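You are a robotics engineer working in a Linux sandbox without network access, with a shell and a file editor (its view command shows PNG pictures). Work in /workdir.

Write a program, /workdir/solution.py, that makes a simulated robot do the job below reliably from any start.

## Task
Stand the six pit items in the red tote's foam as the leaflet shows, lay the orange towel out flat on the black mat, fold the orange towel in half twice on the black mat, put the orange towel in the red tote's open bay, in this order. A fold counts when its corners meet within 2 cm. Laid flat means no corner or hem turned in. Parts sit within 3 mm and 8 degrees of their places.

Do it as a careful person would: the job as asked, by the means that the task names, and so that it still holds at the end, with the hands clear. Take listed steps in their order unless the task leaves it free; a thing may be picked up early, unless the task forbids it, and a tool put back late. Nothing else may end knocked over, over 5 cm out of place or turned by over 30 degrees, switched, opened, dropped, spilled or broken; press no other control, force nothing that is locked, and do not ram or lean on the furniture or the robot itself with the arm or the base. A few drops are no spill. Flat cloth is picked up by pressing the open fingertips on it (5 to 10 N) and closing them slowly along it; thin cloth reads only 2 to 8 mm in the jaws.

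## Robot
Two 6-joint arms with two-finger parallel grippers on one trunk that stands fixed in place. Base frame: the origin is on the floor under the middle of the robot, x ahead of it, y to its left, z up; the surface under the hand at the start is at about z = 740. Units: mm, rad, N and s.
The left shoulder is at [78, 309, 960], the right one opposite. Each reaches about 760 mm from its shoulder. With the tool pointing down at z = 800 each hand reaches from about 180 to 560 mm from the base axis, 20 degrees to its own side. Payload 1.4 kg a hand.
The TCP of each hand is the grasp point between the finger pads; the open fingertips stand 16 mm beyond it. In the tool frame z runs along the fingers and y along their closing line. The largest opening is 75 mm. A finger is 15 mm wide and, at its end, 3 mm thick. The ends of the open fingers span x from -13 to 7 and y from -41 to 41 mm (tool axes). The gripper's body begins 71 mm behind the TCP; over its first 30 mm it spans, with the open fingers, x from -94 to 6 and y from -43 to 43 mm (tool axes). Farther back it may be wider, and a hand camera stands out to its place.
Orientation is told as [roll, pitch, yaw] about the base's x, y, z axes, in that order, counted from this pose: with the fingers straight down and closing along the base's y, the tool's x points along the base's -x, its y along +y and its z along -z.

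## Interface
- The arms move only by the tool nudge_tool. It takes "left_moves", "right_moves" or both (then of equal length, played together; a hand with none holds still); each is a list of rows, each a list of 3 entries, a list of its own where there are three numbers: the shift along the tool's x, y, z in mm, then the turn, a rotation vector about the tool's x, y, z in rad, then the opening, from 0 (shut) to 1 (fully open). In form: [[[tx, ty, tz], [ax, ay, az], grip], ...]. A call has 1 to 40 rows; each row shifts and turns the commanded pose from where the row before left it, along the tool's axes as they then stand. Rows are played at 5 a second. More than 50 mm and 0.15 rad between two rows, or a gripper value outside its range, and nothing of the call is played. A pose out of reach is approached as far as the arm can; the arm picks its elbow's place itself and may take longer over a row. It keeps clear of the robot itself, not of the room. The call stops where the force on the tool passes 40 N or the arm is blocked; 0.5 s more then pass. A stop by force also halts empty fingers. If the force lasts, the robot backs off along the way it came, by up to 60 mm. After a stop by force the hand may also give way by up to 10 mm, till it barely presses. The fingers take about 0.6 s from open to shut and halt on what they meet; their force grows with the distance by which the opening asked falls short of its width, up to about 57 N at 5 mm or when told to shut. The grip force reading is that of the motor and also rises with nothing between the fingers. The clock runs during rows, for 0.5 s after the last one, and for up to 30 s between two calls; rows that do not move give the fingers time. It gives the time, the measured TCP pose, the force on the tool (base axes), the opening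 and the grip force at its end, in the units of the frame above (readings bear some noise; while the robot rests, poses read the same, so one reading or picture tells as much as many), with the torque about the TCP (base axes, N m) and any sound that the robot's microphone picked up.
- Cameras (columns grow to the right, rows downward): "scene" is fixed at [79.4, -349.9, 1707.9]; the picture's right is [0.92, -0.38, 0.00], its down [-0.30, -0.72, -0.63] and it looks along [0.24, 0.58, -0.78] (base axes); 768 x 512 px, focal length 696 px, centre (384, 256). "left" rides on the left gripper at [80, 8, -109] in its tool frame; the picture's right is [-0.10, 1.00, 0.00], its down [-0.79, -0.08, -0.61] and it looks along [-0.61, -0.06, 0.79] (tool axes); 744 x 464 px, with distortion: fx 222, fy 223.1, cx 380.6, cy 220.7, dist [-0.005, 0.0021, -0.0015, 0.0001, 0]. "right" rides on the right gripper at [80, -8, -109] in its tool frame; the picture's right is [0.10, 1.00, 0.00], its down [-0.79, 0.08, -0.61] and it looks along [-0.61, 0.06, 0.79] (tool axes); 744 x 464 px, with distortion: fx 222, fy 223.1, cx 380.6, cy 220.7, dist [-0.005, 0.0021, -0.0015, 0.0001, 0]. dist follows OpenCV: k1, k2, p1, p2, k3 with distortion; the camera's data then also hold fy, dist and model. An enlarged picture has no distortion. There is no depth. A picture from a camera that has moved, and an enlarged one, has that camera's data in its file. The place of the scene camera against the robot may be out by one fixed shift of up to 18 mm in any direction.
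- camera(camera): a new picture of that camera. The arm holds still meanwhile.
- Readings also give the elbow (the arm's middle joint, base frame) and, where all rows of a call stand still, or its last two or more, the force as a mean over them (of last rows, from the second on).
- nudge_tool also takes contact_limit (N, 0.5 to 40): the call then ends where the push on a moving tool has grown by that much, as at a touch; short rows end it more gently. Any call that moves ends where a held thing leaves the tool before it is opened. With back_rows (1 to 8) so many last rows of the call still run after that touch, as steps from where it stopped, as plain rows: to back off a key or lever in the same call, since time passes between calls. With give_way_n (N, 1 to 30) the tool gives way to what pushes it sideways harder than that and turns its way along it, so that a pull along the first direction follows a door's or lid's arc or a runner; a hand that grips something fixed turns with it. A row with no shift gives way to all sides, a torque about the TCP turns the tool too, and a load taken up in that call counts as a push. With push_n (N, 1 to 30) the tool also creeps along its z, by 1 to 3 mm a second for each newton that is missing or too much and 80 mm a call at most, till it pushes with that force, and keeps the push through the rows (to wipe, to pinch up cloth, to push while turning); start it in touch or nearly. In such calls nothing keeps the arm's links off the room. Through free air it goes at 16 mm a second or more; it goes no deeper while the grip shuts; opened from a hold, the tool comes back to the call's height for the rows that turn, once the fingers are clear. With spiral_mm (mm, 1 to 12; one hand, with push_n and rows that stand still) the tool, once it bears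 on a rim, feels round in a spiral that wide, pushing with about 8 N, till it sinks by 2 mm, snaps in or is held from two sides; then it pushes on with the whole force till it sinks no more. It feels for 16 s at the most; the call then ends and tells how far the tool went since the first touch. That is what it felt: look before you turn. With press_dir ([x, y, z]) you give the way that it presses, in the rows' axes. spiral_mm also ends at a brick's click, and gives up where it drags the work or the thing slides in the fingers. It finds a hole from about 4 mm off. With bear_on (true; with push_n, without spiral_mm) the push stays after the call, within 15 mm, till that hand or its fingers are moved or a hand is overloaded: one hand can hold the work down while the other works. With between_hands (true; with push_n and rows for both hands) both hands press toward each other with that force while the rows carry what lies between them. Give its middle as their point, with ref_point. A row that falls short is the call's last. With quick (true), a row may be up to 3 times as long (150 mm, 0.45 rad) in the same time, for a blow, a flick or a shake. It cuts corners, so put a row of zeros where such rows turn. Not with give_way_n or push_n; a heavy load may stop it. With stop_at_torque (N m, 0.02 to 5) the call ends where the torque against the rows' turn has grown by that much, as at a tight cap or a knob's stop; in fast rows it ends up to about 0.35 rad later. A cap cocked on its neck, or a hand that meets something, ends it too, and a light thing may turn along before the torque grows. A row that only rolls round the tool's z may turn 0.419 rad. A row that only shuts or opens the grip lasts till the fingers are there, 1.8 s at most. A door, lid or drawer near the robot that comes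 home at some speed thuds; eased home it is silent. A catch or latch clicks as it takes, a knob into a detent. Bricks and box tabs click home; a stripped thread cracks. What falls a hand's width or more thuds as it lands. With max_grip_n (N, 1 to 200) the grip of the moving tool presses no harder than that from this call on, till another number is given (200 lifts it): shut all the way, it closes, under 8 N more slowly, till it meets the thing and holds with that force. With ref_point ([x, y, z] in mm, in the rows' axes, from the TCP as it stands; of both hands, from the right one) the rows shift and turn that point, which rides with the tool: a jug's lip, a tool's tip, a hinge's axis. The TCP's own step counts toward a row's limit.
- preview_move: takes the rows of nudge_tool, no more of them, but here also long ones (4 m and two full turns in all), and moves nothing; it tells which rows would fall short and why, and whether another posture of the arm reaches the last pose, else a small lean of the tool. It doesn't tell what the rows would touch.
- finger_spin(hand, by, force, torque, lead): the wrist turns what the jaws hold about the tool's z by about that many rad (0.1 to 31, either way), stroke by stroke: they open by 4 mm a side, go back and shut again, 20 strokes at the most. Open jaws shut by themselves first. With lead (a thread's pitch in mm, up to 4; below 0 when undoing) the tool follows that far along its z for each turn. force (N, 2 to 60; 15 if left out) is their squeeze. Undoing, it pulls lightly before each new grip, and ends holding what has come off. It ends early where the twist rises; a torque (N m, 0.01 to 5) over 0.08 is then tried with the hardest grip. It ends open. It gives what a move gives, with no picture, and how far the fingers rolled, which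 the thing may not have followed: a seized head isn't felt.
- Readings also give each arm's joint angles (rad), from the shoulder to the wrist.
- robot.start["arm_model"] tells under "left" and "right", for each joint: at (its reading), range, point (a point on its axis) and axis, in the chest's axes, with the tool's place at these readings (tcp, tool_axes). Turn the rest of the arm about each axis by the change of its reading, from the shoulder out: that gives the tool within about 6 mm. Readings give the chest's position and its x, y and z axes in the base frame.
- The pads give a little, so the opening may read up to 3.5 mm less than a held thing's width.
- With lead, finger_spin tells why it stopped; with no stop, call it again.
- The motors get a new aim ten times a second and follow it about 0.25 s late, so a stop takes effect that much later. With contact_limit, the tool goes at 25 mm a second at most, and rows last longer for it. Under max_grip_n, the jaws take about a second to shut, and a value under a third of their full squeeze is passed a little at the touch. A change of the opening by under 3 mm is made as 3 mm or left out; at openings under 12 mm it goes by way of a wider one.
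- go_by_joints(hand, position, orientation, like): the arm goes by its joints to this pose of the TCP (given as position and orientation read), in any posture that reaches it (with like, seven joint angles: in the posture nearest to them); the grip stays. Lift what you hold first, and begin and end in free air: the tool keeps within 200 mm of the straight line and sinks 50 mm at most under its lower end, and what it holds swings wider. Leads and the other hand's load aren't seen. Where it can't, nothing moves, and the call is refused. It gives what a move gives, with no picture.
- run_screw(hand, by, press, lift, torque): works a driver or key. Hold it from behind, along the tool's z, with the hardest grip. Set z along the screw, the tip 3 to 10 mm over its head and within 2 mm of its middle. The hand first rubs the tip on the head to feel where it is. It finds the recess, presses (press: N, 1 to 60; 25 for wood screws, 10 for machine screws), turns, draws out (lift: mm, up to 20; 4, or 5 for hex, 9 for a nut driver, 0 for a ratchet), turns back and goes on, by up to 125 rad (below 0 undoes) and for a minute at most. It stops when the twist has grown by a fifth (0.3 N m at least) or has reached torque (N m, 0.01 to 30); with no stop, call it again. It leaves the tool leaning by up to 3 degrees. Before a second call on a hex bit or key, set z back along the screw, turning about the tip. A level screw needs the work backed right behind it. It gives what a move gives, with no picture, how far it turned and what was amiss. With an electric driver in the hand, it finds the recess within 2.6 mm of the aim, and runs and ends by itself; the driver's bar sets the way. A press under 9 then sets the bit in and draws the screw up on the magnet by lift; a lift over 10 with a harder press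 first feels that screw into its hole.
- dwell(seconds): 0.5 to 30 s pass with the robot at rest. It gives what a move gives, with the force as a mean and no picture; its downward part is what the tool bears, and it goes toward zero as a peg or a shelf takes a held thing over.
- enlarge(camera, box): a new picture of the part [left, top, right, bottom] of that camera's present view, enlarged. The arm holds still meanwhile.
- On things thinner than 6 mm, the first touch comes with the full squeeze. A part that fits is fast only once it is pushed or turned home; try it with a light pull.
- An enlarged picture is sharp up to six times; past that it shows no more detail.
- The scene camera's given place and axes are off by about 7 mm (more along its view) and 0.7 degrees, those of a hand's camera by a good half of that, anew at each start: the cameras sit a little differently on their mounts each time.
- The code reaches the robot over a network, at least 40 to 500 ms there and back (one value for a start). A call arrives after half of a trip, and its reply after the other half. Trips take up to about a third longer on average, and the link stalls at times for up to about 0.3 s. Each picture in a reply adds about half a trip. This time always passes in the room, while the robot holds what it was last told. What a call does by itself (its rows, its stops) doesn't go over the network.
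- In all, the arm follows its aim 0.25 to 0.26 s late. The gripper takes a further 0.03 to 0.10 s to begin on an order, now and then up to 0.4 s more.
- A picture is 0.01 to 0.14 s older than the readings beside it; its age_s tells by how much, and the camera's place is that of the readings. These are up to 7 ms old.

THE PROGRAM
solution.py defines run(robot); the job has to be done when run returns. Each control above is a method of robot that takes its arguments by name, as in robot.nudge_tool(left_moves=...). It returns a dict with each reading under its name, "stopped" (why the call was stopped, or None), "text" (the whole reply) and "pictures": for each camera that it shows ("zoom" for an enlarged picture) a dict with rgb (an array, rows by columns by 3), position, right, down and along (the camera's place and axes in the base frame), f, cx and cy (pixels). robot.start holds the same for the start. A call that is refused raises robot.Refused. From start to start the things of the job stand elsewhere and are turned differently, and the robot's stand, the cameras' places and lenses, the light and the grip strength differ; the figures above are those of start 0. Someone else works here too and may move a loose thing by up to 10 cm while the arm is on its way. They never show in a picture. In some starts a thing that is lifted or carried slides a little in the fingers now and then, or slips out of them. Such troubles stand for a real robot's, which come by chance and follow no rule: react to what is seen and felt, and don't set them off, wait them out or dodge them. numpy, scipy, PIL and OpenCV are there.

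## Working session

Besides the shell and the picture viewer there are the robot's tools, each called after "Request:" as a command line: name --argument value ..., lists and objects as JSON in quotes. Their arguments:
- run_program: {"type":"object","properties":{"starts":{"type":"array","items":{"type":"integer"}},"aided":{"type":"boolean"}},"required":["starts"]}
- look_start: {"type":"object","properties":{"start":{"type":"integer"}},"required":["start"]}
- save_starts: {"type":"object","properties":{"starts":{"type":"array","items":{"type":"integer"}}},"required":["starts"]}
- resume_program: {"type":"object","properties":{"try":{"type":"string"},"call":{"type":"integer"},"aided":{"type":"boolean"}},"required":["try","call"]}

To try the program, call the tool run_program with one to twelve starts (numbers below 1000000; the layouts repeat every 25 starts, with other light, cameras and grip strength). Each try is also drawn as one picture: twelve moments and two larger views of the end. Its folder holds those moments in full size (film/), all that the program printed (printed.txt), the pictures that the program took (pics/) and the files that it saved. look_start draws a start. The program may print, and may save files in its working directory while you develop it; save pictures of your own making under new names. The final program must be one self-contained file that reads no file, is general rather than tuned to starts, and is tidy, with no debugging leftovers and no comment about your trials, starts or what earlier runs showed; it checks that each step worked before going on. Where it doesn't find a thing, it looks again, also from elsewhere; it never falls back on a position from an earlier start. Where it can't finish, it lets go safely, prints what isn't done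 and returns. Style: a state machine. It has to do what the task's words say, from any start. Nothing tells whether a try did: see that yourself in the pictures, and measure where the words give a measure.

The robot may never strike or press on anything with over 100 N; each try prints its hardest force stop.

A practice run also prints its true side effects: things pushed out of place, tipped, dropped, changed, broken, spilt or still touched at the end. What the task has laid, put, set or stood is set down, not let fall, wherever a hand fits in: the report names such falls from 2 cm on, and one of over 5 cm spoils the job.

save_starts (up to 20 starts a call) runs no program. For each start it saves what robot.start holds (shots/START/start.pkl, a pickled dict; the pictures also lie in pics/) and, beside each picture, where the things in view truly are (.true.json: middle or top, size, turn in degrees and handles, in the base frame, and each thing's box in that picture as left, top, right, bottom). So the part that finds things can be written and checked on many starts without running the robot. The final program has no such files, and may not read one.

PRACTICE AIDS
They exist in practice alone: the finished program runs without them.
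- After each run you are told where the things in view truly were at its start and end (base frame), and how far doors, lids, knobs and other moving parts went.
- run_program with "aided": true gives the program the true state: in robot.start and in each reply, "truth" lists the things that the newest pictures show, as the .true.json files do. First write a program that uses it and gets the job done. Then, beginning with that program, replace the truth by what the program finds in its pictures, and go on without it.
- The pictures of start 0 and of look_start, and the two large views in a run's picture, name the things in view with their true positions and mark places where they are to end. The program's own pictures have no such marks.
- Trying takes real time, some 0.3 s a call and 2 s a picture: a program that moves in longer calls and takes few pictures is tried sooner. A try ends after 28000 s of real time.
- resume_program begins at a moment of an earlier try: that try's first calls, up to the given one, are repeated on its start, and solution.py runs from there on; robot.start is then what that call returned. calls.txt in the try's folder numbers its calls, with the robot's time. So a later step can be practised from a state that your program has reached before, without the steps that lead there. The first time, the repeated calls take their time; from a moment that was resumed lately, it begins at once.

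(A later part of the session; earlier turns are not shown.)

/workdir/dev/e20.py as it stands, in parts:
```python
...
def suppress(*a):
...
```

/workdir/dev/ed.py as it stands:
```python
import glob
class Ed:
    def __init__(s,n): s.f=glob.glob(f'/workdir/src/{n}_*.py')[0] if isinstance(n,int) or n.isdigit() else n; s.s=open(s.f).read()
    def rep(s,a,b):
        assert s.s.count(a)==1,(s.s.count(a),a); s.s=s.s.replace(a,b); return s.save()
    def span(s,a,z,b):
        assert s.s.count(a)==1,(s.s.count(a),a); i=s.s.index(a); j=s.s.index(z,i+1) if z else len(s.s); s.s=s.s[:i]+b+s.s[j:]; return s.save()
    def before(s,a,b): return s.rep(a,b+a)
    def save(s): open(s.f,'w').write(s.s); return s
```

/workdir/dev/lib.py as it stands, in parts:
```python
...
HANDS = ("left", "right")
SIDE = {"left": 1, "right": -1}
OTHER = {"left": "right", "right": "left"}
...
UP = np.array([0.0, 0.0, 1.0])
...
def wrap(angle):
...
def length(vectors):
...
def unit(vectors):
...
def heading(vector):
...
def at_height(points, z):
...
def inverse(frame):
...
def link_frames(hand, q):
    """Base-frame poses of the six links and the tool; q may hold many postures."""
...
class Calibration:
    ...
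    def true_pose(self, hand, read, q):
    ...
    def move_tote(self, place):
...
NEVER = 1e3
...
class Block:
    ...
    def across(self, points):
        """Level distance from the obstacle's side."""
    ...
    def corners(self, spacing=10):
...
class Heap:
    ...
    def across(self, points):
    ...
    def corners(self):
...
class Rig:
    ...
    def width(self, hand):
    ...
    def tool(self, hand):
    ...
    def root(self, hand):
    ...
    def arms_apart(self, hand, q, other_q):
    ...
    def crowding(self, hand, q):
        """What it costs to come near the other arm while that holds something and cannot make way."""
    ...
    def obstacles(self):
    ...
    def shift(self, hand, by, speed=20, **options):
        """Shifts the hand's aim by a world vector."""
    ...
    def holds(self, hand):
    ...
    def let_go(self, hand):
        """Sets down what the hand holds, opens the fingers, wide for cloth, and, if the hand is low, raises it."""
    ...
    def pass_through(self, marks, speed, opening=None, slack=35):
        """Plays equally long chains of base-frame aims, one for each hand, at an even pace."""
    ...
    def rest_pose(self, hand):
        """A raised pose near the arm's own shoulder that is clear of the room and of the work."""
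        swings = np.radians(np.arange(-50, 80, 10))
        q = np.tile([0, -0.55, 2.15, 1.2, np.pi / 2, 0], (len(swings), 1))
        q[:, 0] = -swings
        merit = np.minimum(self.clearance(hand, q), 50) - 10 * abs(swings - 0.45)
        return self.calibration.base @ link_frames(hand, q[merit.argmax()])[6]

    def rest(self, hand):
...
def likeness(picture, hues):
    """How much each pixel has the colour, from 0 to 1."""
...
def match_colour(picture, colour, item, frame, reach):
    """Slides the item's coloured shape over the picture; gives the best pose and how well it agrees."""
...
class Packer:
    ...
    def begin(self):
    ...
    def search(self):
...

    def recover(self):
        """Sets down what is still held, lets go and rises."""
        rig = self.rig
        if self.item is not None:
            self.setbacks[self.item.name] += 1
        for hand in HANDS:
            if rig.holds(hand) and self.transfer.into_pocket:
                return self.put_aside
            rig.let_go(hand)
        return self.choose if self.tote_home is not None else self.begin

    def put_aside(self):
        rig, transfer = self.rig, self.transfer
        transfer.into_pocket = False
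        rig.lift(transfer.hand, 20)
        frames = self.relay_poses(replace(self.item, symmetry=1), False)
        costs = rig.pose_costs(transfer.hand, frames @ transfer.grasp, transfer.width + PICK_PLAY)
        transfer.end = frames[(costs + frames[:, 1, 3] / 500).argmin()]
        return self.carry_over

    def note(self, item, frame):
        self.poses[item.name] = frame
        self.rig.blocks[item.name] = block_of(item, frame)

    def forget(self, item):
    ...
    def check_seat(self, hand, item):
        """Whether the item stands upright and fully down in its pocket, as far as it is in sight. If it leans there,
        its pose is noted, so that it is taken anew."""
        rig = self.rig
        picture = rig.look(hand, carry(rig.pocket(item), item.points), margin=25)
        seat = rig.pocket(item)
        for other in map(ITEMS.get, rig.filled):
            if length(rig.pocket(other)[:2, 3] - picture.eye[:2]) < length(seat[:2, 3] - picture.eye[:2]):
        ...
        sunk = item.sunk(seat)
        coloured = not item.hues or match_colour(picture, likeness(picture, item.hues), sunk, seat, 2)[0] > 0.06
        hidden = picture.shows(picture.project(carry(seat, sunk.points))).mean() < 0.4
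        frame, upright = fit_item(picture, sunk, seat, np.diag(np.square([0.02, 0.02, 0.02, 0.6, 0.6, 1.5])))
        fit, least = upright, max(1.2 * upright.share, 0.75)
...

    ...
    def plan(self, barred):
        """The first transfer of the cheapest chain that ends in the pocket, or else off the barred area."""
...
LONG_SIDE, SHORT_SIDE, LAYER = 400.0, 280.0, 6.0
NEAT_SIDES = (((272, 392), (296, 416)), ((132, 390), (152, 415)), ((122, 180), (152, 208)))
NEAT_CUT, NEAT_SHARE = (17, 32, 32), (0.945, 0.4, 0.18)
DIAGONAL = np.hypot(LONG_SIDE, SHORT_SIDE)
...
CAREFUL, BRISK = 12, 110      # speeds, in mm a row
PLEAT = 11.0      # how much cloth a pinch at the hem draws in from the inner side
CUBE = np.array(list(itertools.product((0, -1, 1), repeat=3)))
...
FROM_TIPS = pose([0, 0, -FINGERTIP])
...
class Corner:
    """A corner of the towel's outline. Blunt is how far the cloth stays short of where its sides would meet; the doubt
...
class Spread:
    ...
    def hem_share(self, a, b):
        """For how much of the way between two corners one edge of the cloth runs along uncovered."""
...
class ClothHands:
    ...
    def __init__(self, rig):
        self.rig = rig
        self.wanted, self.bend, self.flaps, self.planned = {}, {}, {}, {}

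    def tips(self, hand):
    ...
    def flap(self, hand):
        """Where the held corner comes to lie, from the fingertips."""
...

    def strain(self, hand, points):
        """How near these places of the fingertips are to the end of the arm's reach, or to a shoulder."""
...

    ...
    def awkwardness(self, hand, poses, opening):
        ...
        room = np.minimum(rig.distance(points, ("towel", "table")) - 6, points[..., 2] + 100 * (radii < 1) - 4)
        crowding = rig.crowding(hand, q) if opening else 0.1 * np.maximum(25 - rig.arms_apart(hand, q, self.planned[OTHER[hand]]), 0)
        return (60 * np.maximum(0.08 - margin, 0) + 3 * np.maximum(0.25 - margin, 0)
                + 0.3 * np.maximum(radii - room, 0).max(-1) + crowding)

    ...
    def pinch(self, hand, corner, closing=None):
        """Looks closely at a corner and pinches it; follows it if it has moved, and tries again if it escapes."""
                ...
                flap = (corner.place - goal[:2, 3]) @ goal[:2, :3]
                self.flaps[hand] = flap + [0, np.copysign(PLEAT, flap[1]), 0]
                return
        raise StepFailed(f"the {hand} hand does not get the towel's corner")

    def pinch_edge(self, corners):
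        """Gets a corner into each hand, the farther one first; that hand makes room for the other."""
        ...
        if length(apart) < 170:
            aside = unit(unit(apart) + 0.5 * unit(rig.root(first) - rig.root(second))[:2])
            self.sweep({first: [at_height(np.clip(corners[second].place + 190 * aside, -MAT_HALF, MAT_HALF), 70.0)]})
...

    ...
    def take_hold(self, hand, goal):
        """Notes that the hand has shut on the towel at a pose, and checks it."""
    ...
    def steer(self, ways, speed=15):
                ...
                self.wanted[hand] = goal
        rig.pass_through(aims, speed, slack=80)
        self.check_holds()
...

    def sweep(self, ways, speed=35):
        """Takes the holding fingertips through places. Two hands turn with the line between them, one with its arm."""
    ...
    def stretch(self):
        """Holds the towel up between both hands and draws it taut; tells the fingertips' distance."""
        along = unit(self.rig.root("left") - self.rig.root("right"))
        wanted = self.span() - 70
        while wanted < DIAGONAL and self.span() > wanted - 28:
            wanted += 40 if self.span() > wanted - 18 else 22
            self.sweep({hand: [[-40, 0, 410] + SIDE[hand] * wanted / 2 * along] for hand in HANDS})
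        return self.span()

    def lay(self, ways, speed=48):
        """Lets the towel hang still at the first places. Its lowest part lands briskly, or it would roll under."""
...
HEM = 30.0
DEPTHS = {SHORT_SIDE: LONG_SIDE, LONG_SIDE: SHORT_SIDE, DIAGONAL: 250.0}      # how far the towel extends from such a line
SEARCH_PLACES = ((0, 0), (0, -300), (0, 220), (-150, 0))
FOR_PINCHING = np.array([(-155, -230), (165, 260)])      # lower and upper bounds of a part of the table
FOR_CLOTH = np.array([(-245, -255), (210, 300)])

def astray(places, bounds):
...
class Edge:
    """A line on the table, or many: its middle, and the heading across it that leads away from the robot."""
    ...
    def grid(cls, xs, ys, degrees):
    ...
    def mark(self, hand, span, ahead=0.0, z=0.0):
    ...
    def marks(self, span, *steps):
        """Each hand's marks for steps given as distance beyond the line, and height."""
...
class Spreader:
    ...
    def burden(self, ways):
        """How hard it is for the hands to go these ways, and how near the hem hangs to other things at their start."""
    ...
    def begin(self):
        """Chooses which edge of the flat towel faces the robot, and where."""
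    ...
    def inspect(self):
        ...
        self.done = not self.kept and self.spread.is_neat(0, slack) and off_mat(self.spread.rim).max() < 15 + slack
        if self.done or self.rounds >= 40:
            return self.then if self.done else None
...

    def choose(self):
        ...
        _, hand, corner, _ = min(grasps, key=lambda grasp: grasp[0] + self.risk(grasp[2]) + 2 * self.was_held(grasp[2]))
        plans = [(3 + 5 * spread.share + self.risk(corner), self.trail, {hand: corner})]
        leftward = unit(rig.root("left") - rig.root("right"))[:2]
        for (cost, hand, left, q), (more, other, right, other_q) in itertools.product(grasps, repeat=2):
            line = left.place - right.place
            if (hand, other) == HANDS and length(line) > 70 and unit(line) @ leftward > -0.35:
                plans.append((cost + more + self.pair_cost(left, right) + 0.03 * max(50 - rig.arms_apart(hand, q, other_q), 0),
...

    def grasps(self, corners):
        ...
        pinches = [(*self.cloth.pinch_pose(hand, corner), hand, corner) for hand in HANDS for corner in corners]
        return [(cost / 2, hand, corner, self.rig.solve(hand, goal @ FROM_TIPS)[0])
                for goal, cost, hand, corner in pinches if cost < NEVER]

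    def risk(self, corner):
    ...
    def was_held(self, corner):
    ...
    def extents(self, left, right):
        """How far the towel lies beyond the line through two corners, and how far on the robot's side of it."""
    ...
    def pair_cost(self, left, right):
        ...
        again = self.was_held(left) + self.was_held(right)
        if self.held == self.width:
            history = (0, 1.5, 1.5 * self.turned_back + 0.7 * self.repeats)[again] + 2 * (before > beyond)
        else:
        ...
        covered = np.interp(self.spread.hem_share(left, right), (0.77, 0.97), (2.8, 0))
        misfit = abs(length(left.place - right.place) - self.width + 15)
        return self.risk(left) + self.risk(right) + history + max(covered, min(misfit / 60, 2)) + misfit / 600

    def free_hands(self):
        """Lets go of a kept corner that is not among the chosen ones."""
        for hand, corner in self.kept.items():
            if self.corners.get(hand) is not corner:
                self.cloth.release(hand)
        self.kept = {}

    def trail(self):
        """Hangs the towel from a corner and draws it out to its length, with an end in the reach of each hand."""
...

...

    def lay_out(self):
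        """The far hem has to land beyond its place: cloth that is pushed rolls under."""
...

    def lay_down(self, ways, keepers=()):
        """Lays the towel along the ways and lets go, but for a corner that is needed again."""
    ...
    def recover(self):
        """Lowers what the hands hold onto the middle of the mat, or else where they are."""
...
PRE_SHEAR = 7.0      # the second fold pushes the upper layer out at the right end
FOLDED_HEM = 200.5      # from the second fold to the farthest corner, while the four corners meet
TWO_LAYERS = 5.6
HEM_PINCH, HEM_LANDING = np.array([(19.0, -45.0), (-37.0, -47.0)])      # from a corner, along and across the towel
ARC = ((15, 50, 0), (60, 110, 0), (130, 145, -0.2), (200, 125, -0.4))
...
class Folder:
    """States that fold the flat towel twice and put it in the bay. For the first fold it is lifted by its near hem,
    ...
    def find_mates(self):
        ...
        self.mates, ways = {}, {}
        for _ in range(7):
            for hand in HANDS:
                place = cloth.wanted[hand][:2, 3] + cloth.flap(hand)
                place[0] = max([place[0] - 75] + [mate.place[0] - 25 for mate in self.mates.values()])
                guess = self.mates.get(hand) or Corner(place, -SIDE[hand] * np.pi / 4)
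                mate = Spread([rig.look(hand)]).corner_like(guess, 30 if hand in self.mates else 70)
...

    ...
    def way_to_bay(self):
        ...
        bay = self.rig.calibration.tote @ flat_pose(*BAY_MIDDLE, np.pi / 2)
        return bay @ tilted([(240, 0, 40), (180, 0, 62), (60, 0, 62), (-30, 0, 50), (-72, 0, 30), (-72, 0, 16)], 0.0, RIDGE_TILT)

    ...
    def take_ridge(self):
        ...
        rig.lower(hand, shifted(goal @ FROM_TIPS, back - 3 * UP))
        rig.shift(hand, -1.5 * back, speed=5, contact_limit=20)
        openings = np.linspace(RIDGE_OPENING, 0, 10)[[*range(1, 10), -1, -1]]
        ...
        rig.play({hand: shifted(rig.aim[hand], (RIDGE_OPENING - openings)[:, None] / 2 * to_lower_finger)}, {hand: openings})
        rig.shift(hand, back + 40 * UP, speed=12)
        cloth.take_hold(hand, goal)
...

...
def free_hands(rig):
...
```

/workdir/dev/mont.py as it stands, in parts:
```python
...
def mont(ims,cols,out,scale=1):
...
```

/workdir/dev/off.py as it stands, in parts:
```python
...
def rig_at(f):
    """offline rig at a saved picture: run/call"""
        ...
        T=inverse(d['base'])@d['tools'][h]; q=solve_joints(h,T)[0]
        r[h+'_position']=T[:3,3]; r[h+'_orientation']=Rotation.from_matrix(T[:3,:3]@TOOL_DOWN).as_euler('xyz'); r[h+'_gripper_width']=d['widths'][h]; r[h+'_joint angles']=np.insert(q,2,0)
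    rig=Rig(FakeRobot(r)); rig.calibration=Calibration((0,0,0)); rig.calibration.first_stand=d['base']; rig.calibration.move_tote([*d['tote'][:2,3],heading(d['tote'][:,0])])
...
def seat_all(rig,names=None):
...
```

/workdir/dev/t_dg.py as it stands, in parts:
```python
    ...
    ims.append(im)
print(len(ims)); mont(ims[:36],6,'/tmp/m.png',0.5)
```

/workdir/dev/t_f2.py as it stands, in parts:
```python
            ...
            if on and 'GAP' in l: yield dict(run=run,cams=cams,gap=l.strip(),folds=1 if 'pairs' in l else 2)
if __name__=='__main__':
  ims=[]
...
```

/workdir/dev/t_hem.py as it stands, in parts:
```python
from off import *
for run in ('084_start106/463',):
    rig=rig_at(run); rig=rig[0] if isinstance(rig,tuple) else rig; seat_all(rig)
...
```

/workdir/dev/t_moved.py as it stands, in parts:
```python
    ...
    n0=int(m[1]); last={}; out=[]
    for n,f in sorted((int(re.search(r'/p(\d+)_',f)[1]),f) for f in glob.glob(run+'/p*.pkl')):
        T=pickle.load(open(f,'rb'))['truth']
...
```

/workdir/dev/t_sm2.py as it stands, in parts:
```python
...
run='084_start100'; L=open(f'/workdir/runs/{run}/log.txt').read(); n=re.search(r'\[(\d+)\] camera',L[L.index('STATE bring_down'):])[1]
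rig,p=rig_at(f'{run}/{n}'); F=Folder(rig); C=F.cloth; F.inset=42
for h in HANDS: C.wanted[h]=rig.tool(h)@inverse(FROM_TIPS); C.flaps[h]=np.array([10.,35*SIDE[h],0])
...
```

```bash
cd /workdir/dev; cat > e_.py <<'E'
from ed import Ed
e=Ed(30)
e.rep('''        return self.calibration.base @ link_frames(hand, q[merit.argmax()])[6]
''','''        return self.calibration.true_pose(hand, link_frames(hand, q[merit.argmax()])[6], q[merit.argmax()])
''')
e=Ed(40)
e.rep('''        coloured = not item.hues or match_colour(picture, likeness(picture, item.hues), sunk, seat, 2)[0] > 0.06
''','''        pale = item.hues and (item.hues[0] - 10, item.hues[1], item.hues[2] / 2)
        coloured = not pale or match_colour(picture, likeness(picture, pale), sunk, seat, 2)[0] > 0.06
''')
e=Ed(45)
e.rep("((122, 180), (152, 208)))","((122, 180), (155, 208)))")
e.rep('''        self.wanted, self.bend, self.flaps, self.planned = {}, {}, {}, {}
''','''        self.wanted, self.bend, self.planned = {}, {}, {}
        self.flaps = dict.fromkeys(HANDS, np.zeros(3))
''')
e.rep('''        crowding = rig.crowding(hand, q) if opening else 0.1 * np.maximum(25 - rig.arms_apart(hand, q, self.planned[OTHER[hand]]), 0)
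''','''        crowding = rig.crowding(hand, q) if opening else 0.12 * np.maximum(38 - rig.arms_apart(hand, q, self.planned[OTHER[hand]]), 0)
''')
e.rep('''                self.flaps[hand] = flap + [0, np.copysign(PLEAT, flap[1]), 0]
                return
''','''                self.flaps[hand] = flap + [0, np.copysign(PLEAT, flap[1]), 0]
                if self.over_tote(corner):
                    self.sweep({hand: [at_height(goal[:2, 3], 90.0)]}, CAREFUL)
                return
''')
e.before('''    def strain(self''','''    def leftward(self):
        return unit(self.rig.root("left") - self.rig.root("right"))

    def over_tote(self, corner):
        return replace(self.rig.obstacles()["rim"], hollow=False).across(at_height(corner.place, 0.0)) < 5

''')
e.rep('''        rig.pass_through(aims, speed, slack=80)''','''        rig.pass_through(aims, speed, slack=80 if speed < 30 else NEVER)''')
e.rep('''        along = unit(self.rig.root("left") - self.rig.root("right"))
        wanted = self.span() - 70
''','''        wanted = self.span() - 70
''')
e.rep("SIDE[hand] * wanted / 2 * along]","SIDE[hand] * wanted / 2 * self.leftward()]")
e.rep('''            aside = unit(unit(apart) + 0.5 * unit(rig.root(first) - rig.root(second))[:2])''','''            aside = unit(unit(apart) + 0.5 * SIDE[first] * self.leftward()[:2])''')
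e=Ed(50)
e.rep("DIAGONAL: 250.0}","DIAGONAL: 270.0}")
e.rep("FOR_CLOTH = np.array([(-245, -255), (210, 300)])","FOR_CLOTH = np.array([(-220, -250), (210, 300)])\nFOR_BULK = np.array([(-45, -120), (90, 160)])")
e.rep("self.rounds >= 40","self.rounds >= 100")
e.rep('''        plans = [(3 + 5 * spread.share + self.risk(corner), self.trail, {hand: corner})]
        leftward = unit(rig.root("left") - rig.root("right"))[:2]
''','''        progress = 5 * spread.share - 2.5 * self.repeats * (spread.share < 0.9)
        plans = [(3 + progress + self.risk(corner), self.trail, {hand: corner})]
''')
e.rep("unit(line) @ leftward > -0.35","unit(line) @ self.cloth.leftward()[:2] > -0.35")
e.rep('''        return [(cost / 2, hand, corner,''','''        return [(cost / 2 + 8 * self.cloth.over_tote(corner), hand, corner,''')
e.span('''        if self.held == self.width:
            history''','''    def free_hands''','''        misfit = abs(length(left.place - right.place) - self.width + 15)
        if self.held == self.width:
            history = (0, 1.5, 1.5 * self.turned_back + 0.7 * self.repeats)[again] + 2 * (before > beyond)
        else:
            history = (3 * (bool(self.held) and misfit > 40), 0, 4)[again]
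        covered = np.interp(self.spread.hem_share(left, right), (0.77, 0.97), (2.8, 0))
        return self.risk(left) + self.risk(right) + history + max(covered, min(misfit / 60, 2)) + misfit / 600

''')
e.span('''    def trail(self)''','''    def lay_out''','''    def sure_hands(self):
        """The hands that have one of the towel's own corners, and only one layer of it."""
        for hand, corner in self.corners.items():
            self.corners[hand] = replace(corner, doubt=max(corner.doubt, (self.rig.width(hand) - TWO_LAYERS) / 1.5))
        return [hand for hand, corner in self.corners.items() if corner.doubt < 1]

    def trail(self):
        """Hangs the towel from a corner and draws it out to its length, with an end in the reach of each hand."""
        (hand, corner), = self.corners.items()
        self.held, self.repeats = None, 0
        self.free_hands()
        self.rig.rest(OTHER[hand])
        if not self.rig.holds(hand):
            self.cloth.pinch(hand, corner)
        lines = Edge.grid(np.arange(-100.0, 121, 20), np.arange(-180.0, 201, 20), np.arange(0, 360, 12))
        way = lines.marks(0, *TRAIL)[hand]
        tail, bulk, head = lines.marks(0, (-10, 0), (150, 0), (390, 0))[hand]
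        sequels = [(3.0, (), {each: tail, OTHER[each]: head}) for each in HANDS]
        sequels += [(0.0, (hand,), {hand: way[-1], OTHER[hand]: tail}) for hand in self.sure_hands()]
        costs = astray(bulk, FOR_BULK) + astray(1.2 * tail, FOR_PINCHING) + astray(1.1 * head, FOR_PINCHING)
        return self.lay_best({hand: way}, costs, sequels)

    def take_pair(self):
        """Pinched cloth stays face up, so the held hem lands flat only with the towel on the side where it lay."""
        left, right = self.corners.values()
        self.free_hands()
        self.cloth.pinch_edge(self.corners)
        span = self.cloth.stretch()
        held = min(DEPTHS, key=lambda line: abs(line - 2.5 * HEM - span))
        self.held, self.repeats = held, (self.repeats + 1) * (held == self.held)
        beyond, before = self.extents(left, right)
        free = before < 35 or before < beyond and self.spread.hem_share(left, right) > 0.9
        clean = (held == self.width and free and max(left.doubt, right.doubt) < 1.5
                 and min(length(left.place - right.place), span + HEM) > self.width - 70)
        self.turned_back = not clean and beyond > before
        return self.lay_out if clean else self.draw_out

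    def draw_out(self):
        """Lays the towel down away from the robot, so that the corners that hang lowest come to lie in reach. An edge
        of which a corner is to be kept goes toward the robot instead, if that keeps it from being turned back."""
        span, wanted = self.cloth.span() - 10, self.held == self.width
        sure = self.sure_hands()
        onward = -1 if self.turned_back and sure and self.held not in (self.width, DIAGONAL) else 1
        drawn = DEPTHS[self.held] - 25 - 45 * (self.turned_back or not wanted) + 25 * (len(sure) < 2)
        steps = (-60 * onward, drawn + 65), (0.4 * drawn * onward, 0.55 * drawn), (drawn * onward, 25)
        lines = Edge.grid(onward * np.arange(-180.0, 61, 15), onward * np.arange(-225.0, 151, 15), np.arange(-45, 121, 15))
        ways, diagonal = lines.marks(span, *steps), self.held == DIAGONAL
        hem = {hand: lines.mark(hand, 170 if diagonal else span + 70) for hand in HANDS}
        turn = wrap(lines.along - heading(self.cloth.leftward()))
        costs = length(lines.mark("left", 0, drawn / 2 * onward)) / 200 + (turn / 1.2) ** 4
        costs += sum(astray(ways[hand][-1], FOR_PINCHING) + astray(lines.mark(hand, 330 if diagonal else span + 70), FOR_CLOTH)
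                     for hand in HANDS)
        sequels = [(4 * self.corners[hand].doubt, (hand,), {hand: ways[hand][-1], OTHER[hand]: hem[hand]})
                   for hand in sure if not wanted]
        return self.lay_best(ways, costs, sequels or [(0.0, (), hem)])

    def lay_best(self, ways, costs, sequels):
        """Lays the towel along the best of many ways. Each sequel has a cost, the hands that keep hold, and where
        both hands will have their next corners."""
        cloth, costs, plans = self.cloth, costs + self.burden(ways), []
        for cost, keepers, places in sequels:
            crossed = np.maximum(-0.1 - unit(places["left"] - places["right"]) @ cloth.leftward(), 0)
            totals = costs + cost + 12 * crossed + sum(cloth.strain(hand, place) + astray(place, FOR_PINCHING)
                                                       for hand, place in places.items())
            for line in totals.argsort()[:60]:
                chosen = {hand: way[:, line] for hand, way in ways.items()}
                jostle = cloth.jostle(chosen).max() + cloth.jostle({hand: place[line] for hand, place in places.items()})
                plans.append((totals[line] + jostle, chosen, keepers))
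        return self.lay_down(*min(plans, key=lambda plan: plan[0])[1:])

''')
e.rep("SEARCH_PLACES =","TRAIL = ((-60, 470), (220, 200), (370, 25))      # steps along a line on the table, and their heights\nSEARCH_PLACES =")
e.span('''    def recover(self)''',None,'''    def recover(self):
        """Goes on with a corner that is still held up; else lowers what the hands hold onto the middle of the mat."""
        rig, cloth = self.rig, self.cloth
        had_pair, self.held, self.kept, self.let_go = self.held, None, {}, []
        rig.blocks.pop("towel", None)
        holders = [hand for hand in HANDS if rig.holds(hand)]
        with suppress(StepFailed):
            for hand in set(HANDS) - set(holders):
                rig.let_go(hand)
                rig.rest(hand)
        with suppress(StepFailed):
            for hand in holders:
                cloth.take_hold(hand, rig.tool(hand) @ inverse(FROM_TIPS))
            top = max((cloth.tips(hand)[2] for hand in holders), default=0)
            if top > 70 and had_pair and len(holders) == 1:
                self.corners = {hand: Corner(cloth.tips(hand)[:2], 0.0, doubt=0.25) for hand in holders}
                return self.trail
            if top > 70:
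                beside = cloth.leftward() * min(cloth.span() / 2, 110)
                cloth.sweep({hand: at_height(SIDE[hand] * beside, np.array([top, 45])) for hand in holders})
        for hand in HANDS:
            rig.let_go(hand)
        return self.inspect
''')
e=Ed(55)
e.rep("TWO_LAYERS = 5.6\n","")
Ed(45).rep("PLEAT = 11.0 ","TWO_LAYERS = 5.6      # the least opening that a pinch of them reads\nPLEAT = 11.0 ")
e.rep('''                place = cloth.wanted[hand][:2, 3] + cloth.flap(hand)
                place[0] = max([place[0] - 75] + [mate.place[0] - 25 for mate in self.mates.values()])
''','''                place = cloth.wanted[hand][:2, 3] + [cloth.flap(hand)[0] - 75, SIDE[hand] * self.inset - PRE_SHEAR]
                place[0] = max([place[0]] + [mate.place[0] - 12 * step for mate in self.mates.values()])
''')
e.rep("        for _ in range(7):\n            for hand in HANDS:\n                place","        for step in range(8):\n            for hand in HANDS:\n                place")
e.rep("rig.shift(hand, -1.5 * back, speed=5","rig.shift(hand, -1.5 * back - 10 * UP, speed=5")
e.rep("back + 40 * UP, speed=12","back + 48 * UP, speed=12")
e.rep("(-72, 0, 30), (-72, 0, 16)","(-80, 0, 30), (-80, 0, 16)")
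E
python3 e_.py && python3 build.py; cat t_lay2.py | head -30
```

```text
from off import *
for f in ('074_start28/270','074_start25/217','074_start43/267','074_start31/444','074_start38/289','074_start45/79','081_start90/401'):
    try: rig,p=rig_at(f)
    except Exception as e: print(f,e); continue
    rig.calibration.move_tote([0,-385,0]); seat_all(rig); F=Folder(rig); S=F.spreader; C=F.cloth; S.begin()
    C.flap=lambda h:np.array([0,30.]); C.lay=lambda ways,*a:print(f,rig.root('left')[:2].round(),F.line,*[f'{h[0]} d{length((w-rig.root(h))[:,:2]).max():.0f}' for h,w in ways.items()])
    F.lay_under()
```

```bash
cd /workdir/dev; cat > t_pl.py <<'E'
from off import *
import re
LAY={'A':'087_start129','B':'087_start126','6':'084_start106','12':'087_start143','13':'087_start138','14':'084_start114','15':'087_start140','20':'087_start145'}
def rig_of(run):
    n=min(int(re.search(r'/p(\d+)_',f)[1]) for f in glob.glob(f'/workdir/runs/{run}/p1??_*.pkl')); rig,p=rig_at(f'{run}/{n}')
    rig.calibration.move_tote([0,-388,0]); seat_all(rig)
    for h in HANDS: rig.readings[h+'_gripper_width']=4.
    return rig
if __name__=='__main__':
  ims=[]; uv=lambda c:(int((330-c[1])/4),int((260-c[0])/4))
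  for name,run in LAY.items():
    rig=rig_of(run); F=Folder(rig); S=F.spreader; C=F.cloth; S.begin(); print(name,S.edge,S.width)
    def draw(tag,hem):
        def f(ways,keepers=()):
            im=np.full((140,215,3),200,np.uint8); cv2.rectangle(im,uv((165,230)),uv((-165,-230)),(90,90,90),-1); cv2.rectangle(im,uv((150,-258)),uv((-150,-518)),(0,0,200),1)
            cv2.line(im,uv((-195,330)),uv((-195,-530)),(0,0,0)); cv2.line(im,uv((172,40)),uv((172,-530)),(0,0,0))
            for h,w in ways.items():
                c=(255,255,0) if h=='left' else (0,0,255); s=w[0]+60*unit((w[-1]-w[0])*[1,1,0]); cv2.arrowedLine(im,uv(s),uv(w[-1]),c,2 if h in keepers else 1)
            d=max(length((w-rig.root(h))[:,:2]).max() for h,w in ways.items())
            cv2.putText(im,f'{name} {tag} {d:.0f} {time.time()-t:.1f}s',(3,134),0,0.42,(0,0,0)); ims.append(im)
        return f
    rig.rest=lambda h:0; rig.holds=lambda h:True
    for h in HANDS:
        S.corners={h:Corner(np.zeros(2),0,doubt=0.)}; t=time.time(); S.lay_down=draw('trail',0); S.trail()
    for held,tb in((DIAGONAL,1),(SHORT_SIDE,1),(SHORT_SIDE,0),(LONG_SIDE,1),(LONG_SIDE,0)):
        S.corners={h:Corner(np.zeros(2),0,doubt=0.25) for h in HANDS}; S.held,S.turned_back=held,tb; C.span=lambda:held-65; t=time.time(); S.lay_down=draw(f'{held:.0f} tb{tb}',0); S.draw_out()
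  mont(ims,7,'/tmp/m.png',1.15)
E
python3 t_pl.py
```

```text
A Edge(middle=array([-155.,    0.]), away=np.float64(0.0)) 400.0
B Edge(middle=array([-155.,    0.]), away=np.float64(0.0)) 400.0
6 Edge(middle=array([-165.,  -30.]), away=np.float64(0.0)) 400.0
12 Edge(middle=array([-155.,    0.]), away=np.float64(0.0)) 400.0
13 Edge(middle=array([ -25., -230.]), away=np.float64(1.5707963267948966)) 280.0
14 Edge(middle=array([-155.,    0.]), away=np.float64(0.0)) 400.0
15 Edge(middle=array([-155.,    0.]), away=np.float64(0.0)) 400.0
20 Edge(middle=array([  -5., -200.]), away=np.float64(1.5707963267948966)) 280.0
```

View /tmp/m.png

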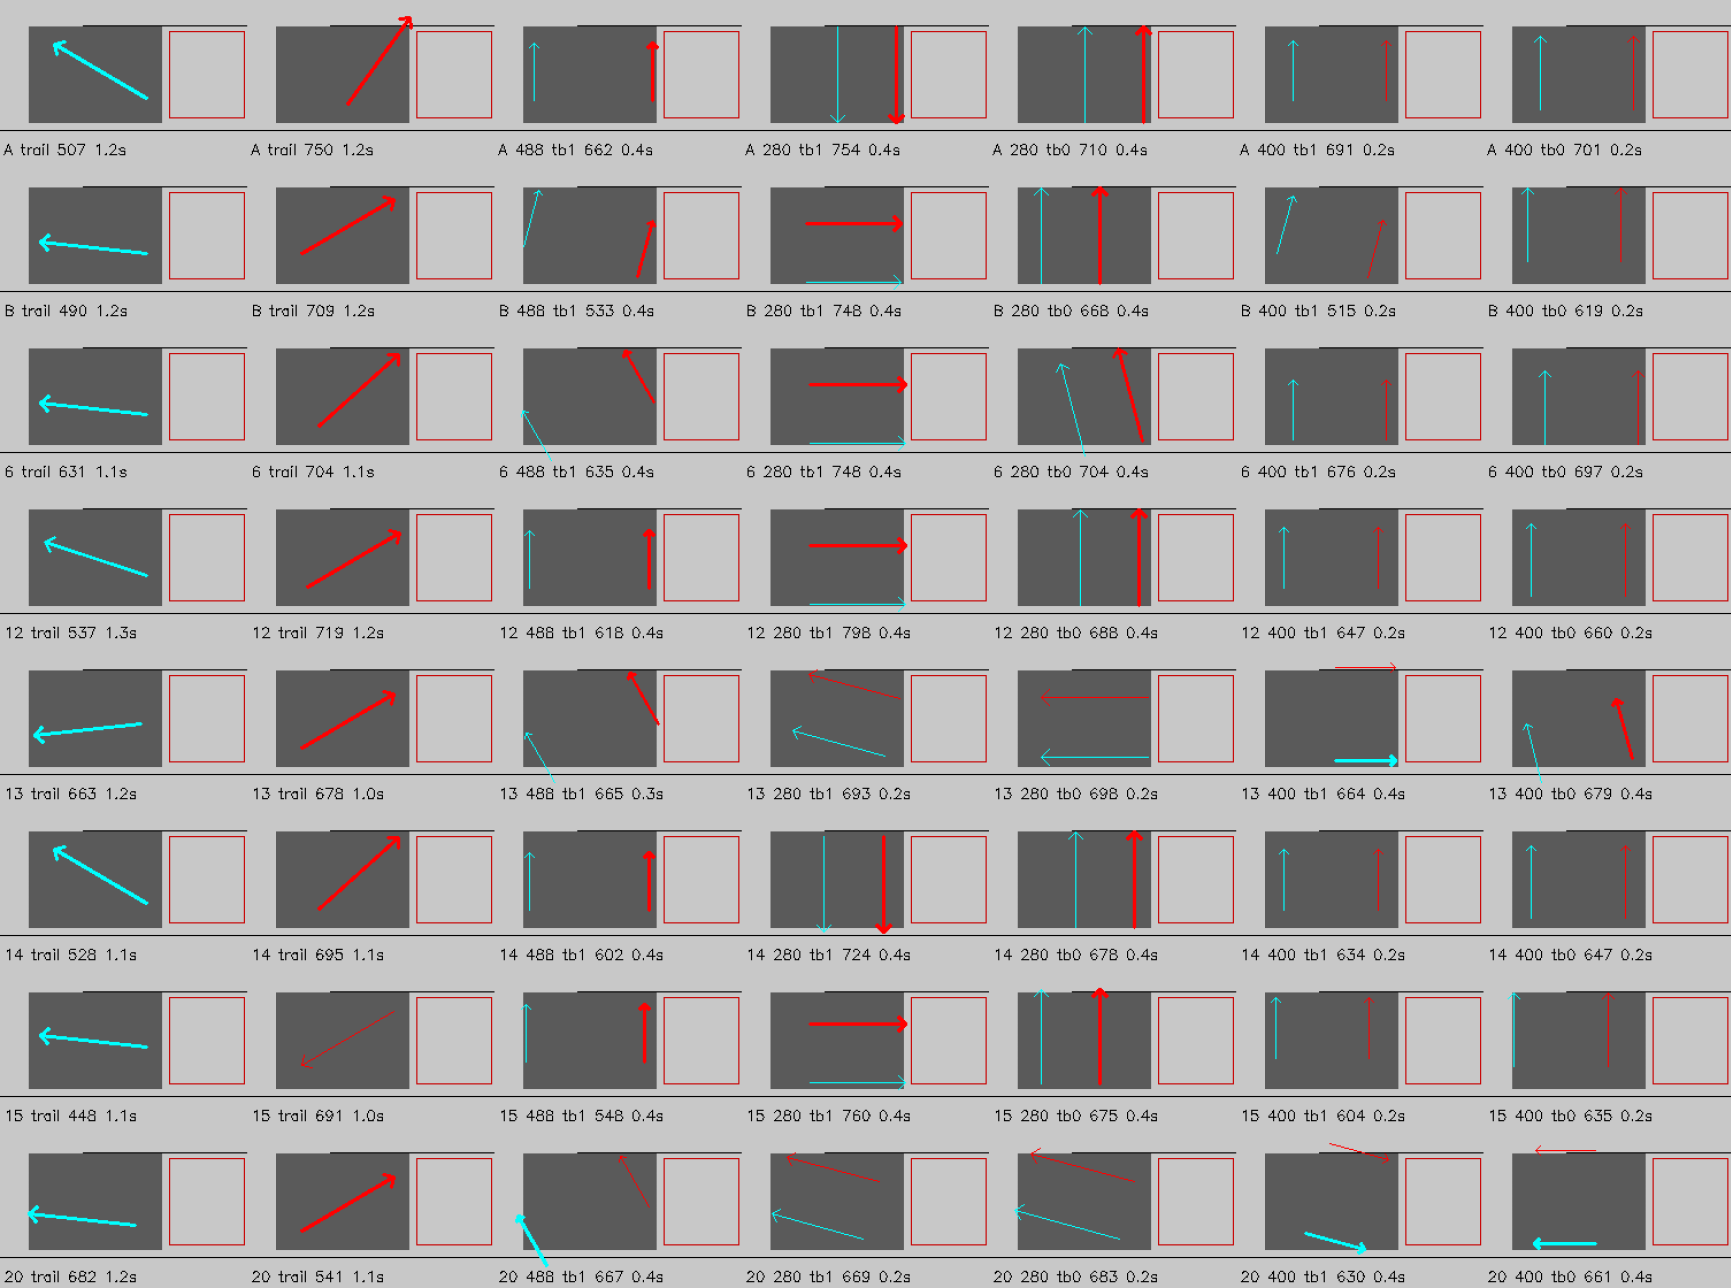

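```bash
cd /workdir/dev; cat > e_.py <<'E'
from ed import Ed
e=Ed(45)
e.rep('''        easy = np.interp(points[..., 2], (0, 25, 100, 300, 500), (580, 655, 700, 730, 690))
        return (np.maximum(distance - easy, 0) / 30) ** 3 + (np.maximum(235 - np.minimum(distance, other), 0) / 30) ** 2
''','''        beyond = np.maximum(distance - np.interp(points[..., 2], (0, 25, 100, 300, 500), (580, 655, 700, 730, 690)), 0)
        return np.minimum((beyond / 30) ** 3, beyond / 7) + (np.maximum(235 - np.minimum(distance, other), 0) / 30) ** 2
''')
e=Ed(50)
e.rep('''        steps = (-60 * onward, drawn + 65), (0.4 * drawn * onward, 0.55 * drawn), (drawn * onward, 25)
        lines = Edge.grid(onward * np.arange(-180.0, 61, 15), onward * np.arange(-225.0, 151, 15), np.arange(-45, 121, 15))
''','''        cut = max(drawn - 255, 0) * (onward < 0)
        steps = np.array([(-60, drawn + 65), (0.4 * drawn, 0.55 * drawn), (drawn - cut, 25 + 0.6 * cut)]) * [onward, 1]
        lines = Edge.grid(onward * np.arange(-180.0, 61, 15), onward * np.arange(-225.0, 151, 15), np.arange(-45, 121, 15))
''')
e.rep('''                     + length(lines.middle) / 30)
''','''                     + length(lines.middle) / 30)
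            for hand in HANDS:
                fold_pinch = lines.middle + [-125, 170 * SIDE[hand]]
                costs += np.maximum(length(fold_pinch - self.rig.root(hand)[:2]) - 545, 0) / 15
''')
e.rep('''        _, hand, corner, _ = min(grasps, key=lambda grasp: grasp[0] + self.risk(grasp[2]) + 2 * self.was_held(grasp[2]))
''','''        _, hand, corner, _ = min(grasps, key=lambda grasp: grasp[0] + self.trail_strain(grasp[1]) + self.risk(grasp[2])
                                 + 2 * self.was_held(grasp[2]))
''')
e.before('''    def trail(self)''','''    def trail_strain(self, hand):
        return self.cloth.strain(hand, np.array([0, 60, TRAIL[0][1]]))

''')
e.rep("had_pair and len(holders) == 1:","had_pair and len(holders) == 1 and self.trail_strain(*holders) < 1:")
E
python3 e_.py && python3 build.py && python3 t_pl.py
```

```text
A Edge(middle=array([-160.,  -30.]), away=np.float64(0.0)) 400.0
B Edge(middle=array([-155.,    0.]), away=np.float64(0.0)) 400.0
6 Edge(middle=array([-165.,  -30.]), away=np.float64(0.0)) 400.0
12 Edge(middle=array([-155.,    0.]), away=np.float64(0.0)) 400.0
13 Edge(middle=array([ -25., -235.]), away=np.float64(1.5707963267948966)) 280.0
14 Edge(middle=array([-155.,    0.]), away=np.float64(0.0)) 400.0
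15 Edge(middle=array([-155.,    0.]), away=np.float64(0.0)) 400.0
20 Edge(middle=array([ -25., -195.]), away=np.float64(1.5707963267948966)) 280.0
```

View /tmp/m.png

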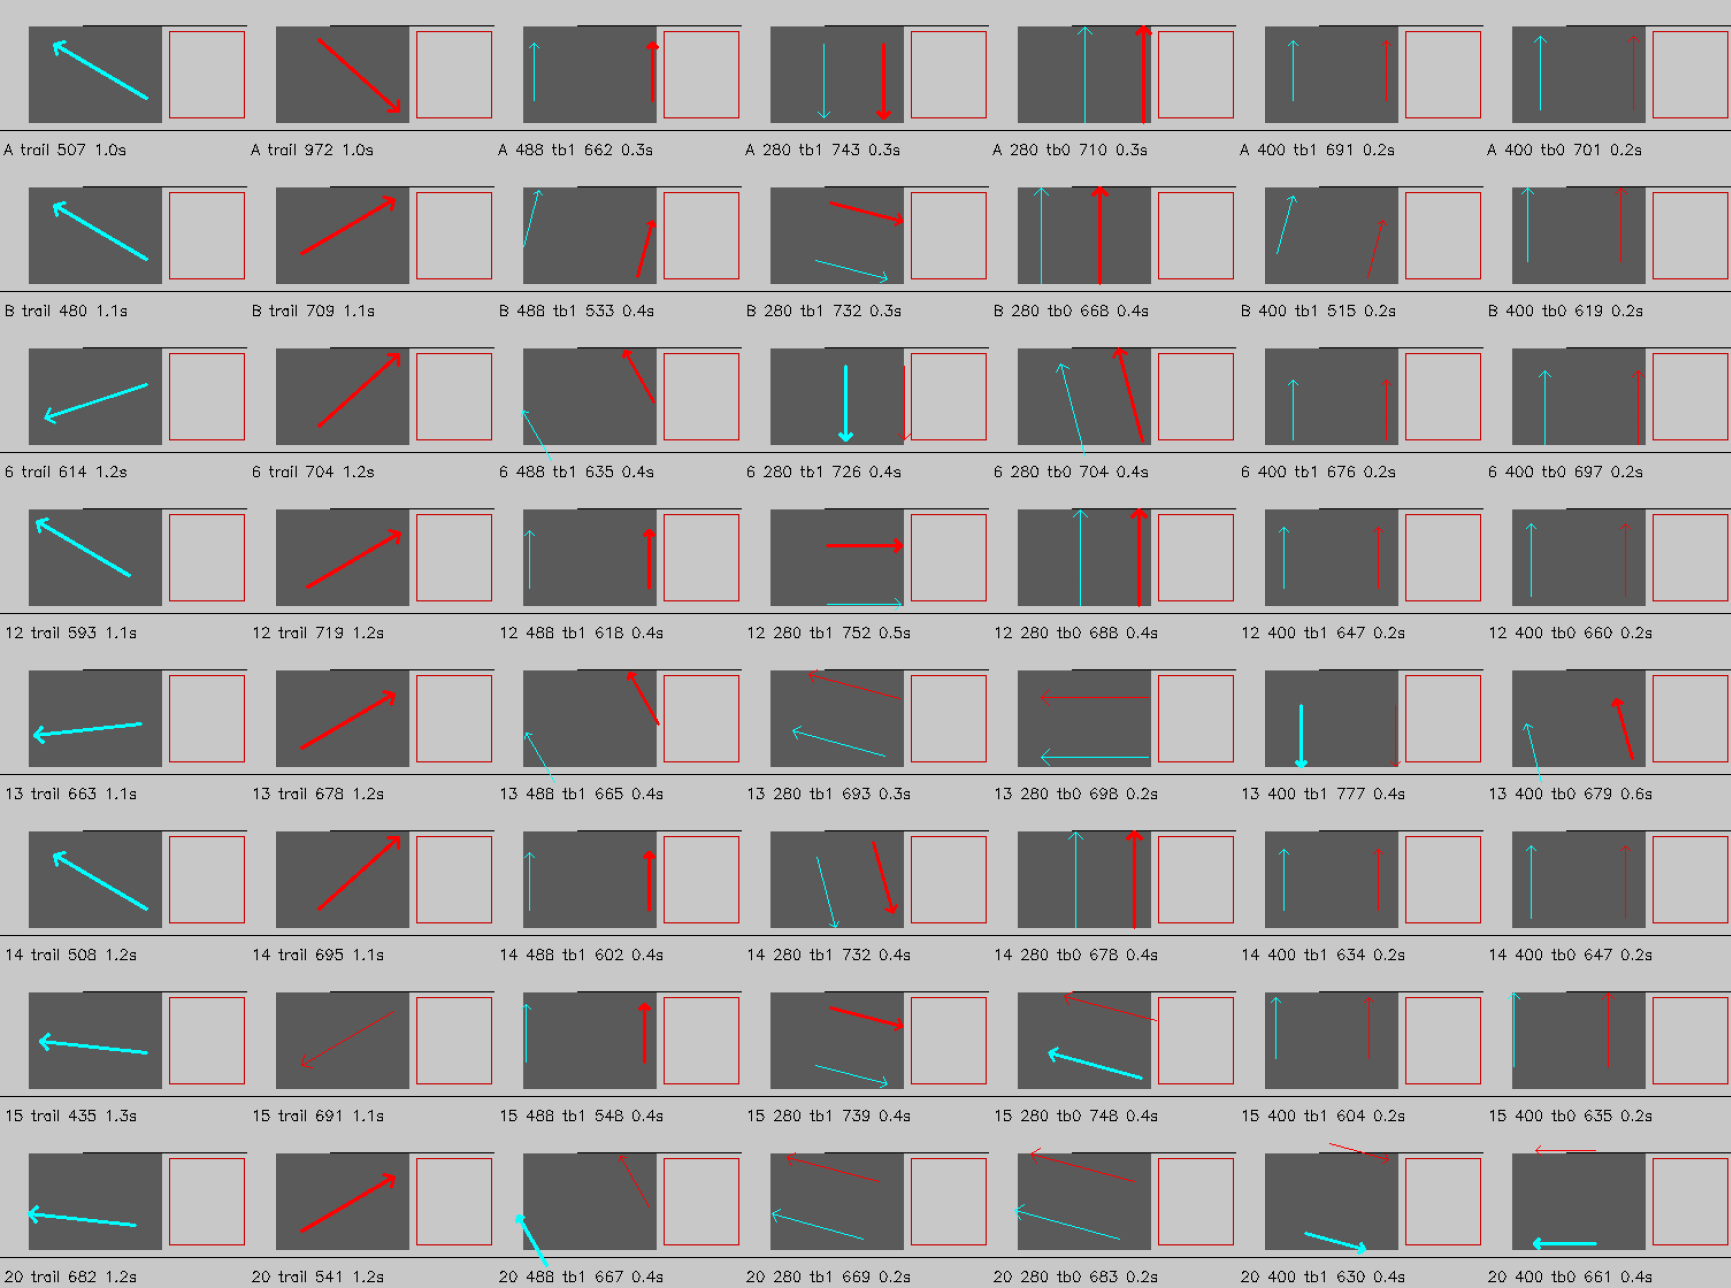

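```bash
cd /workdir; ls; ls dev 2>/dev/null | head -80; ls src dev/src 2>/dev/null
```

```text
dev
old
pics
runs
shots
solution.py
src
start0
L
T
V
X
__pycache__
base.py
build.py
bundle0.py
c_data.py
c_show.py
corn.pkl
crop.py
e1.py
e10.py
e11.py
e12.py
e13.py
e14.py
e15.py
e16.py
e2.py
e20.py
e3.py
e4.py
e5.py
e6.py
e7.py
e8.py
e9.py
e_.py
ed.py
errm.py
fing.py
full.py
fx.py
geo0.py
h_.py
harness.py
hist.py
itrace.py
kin0.py
lib.py
mont.py
off.py
pk.py
plot.py
room.py
rounds.py
seg.py
seq.py
show.py
summ.py
t1.py
t_.py
t_ch2.py
t_coarse.py
t_col.py
t_dg.py
t_f2.py
t_find.py
t_flip.py
t_h2.py
t_hang.py
t_heap.py
t_hem.py
t_hull.py
t_item.py
t_land.py
t_lay.py
t_lay2.py
t_lean.py
t_lean2.py
t_left.py
t_moved.py
t_or.py
t_pl.py
t_plan.py
t_rel.py
t_seam.py
t_seat.py
src:
00_head.py
10_arm.py
20_picture.py
25_station.py
30_rig.py
35_finding.py
40_items.py
45_cloth.py
50_towel.py
55_folding.py
90_main.py
```

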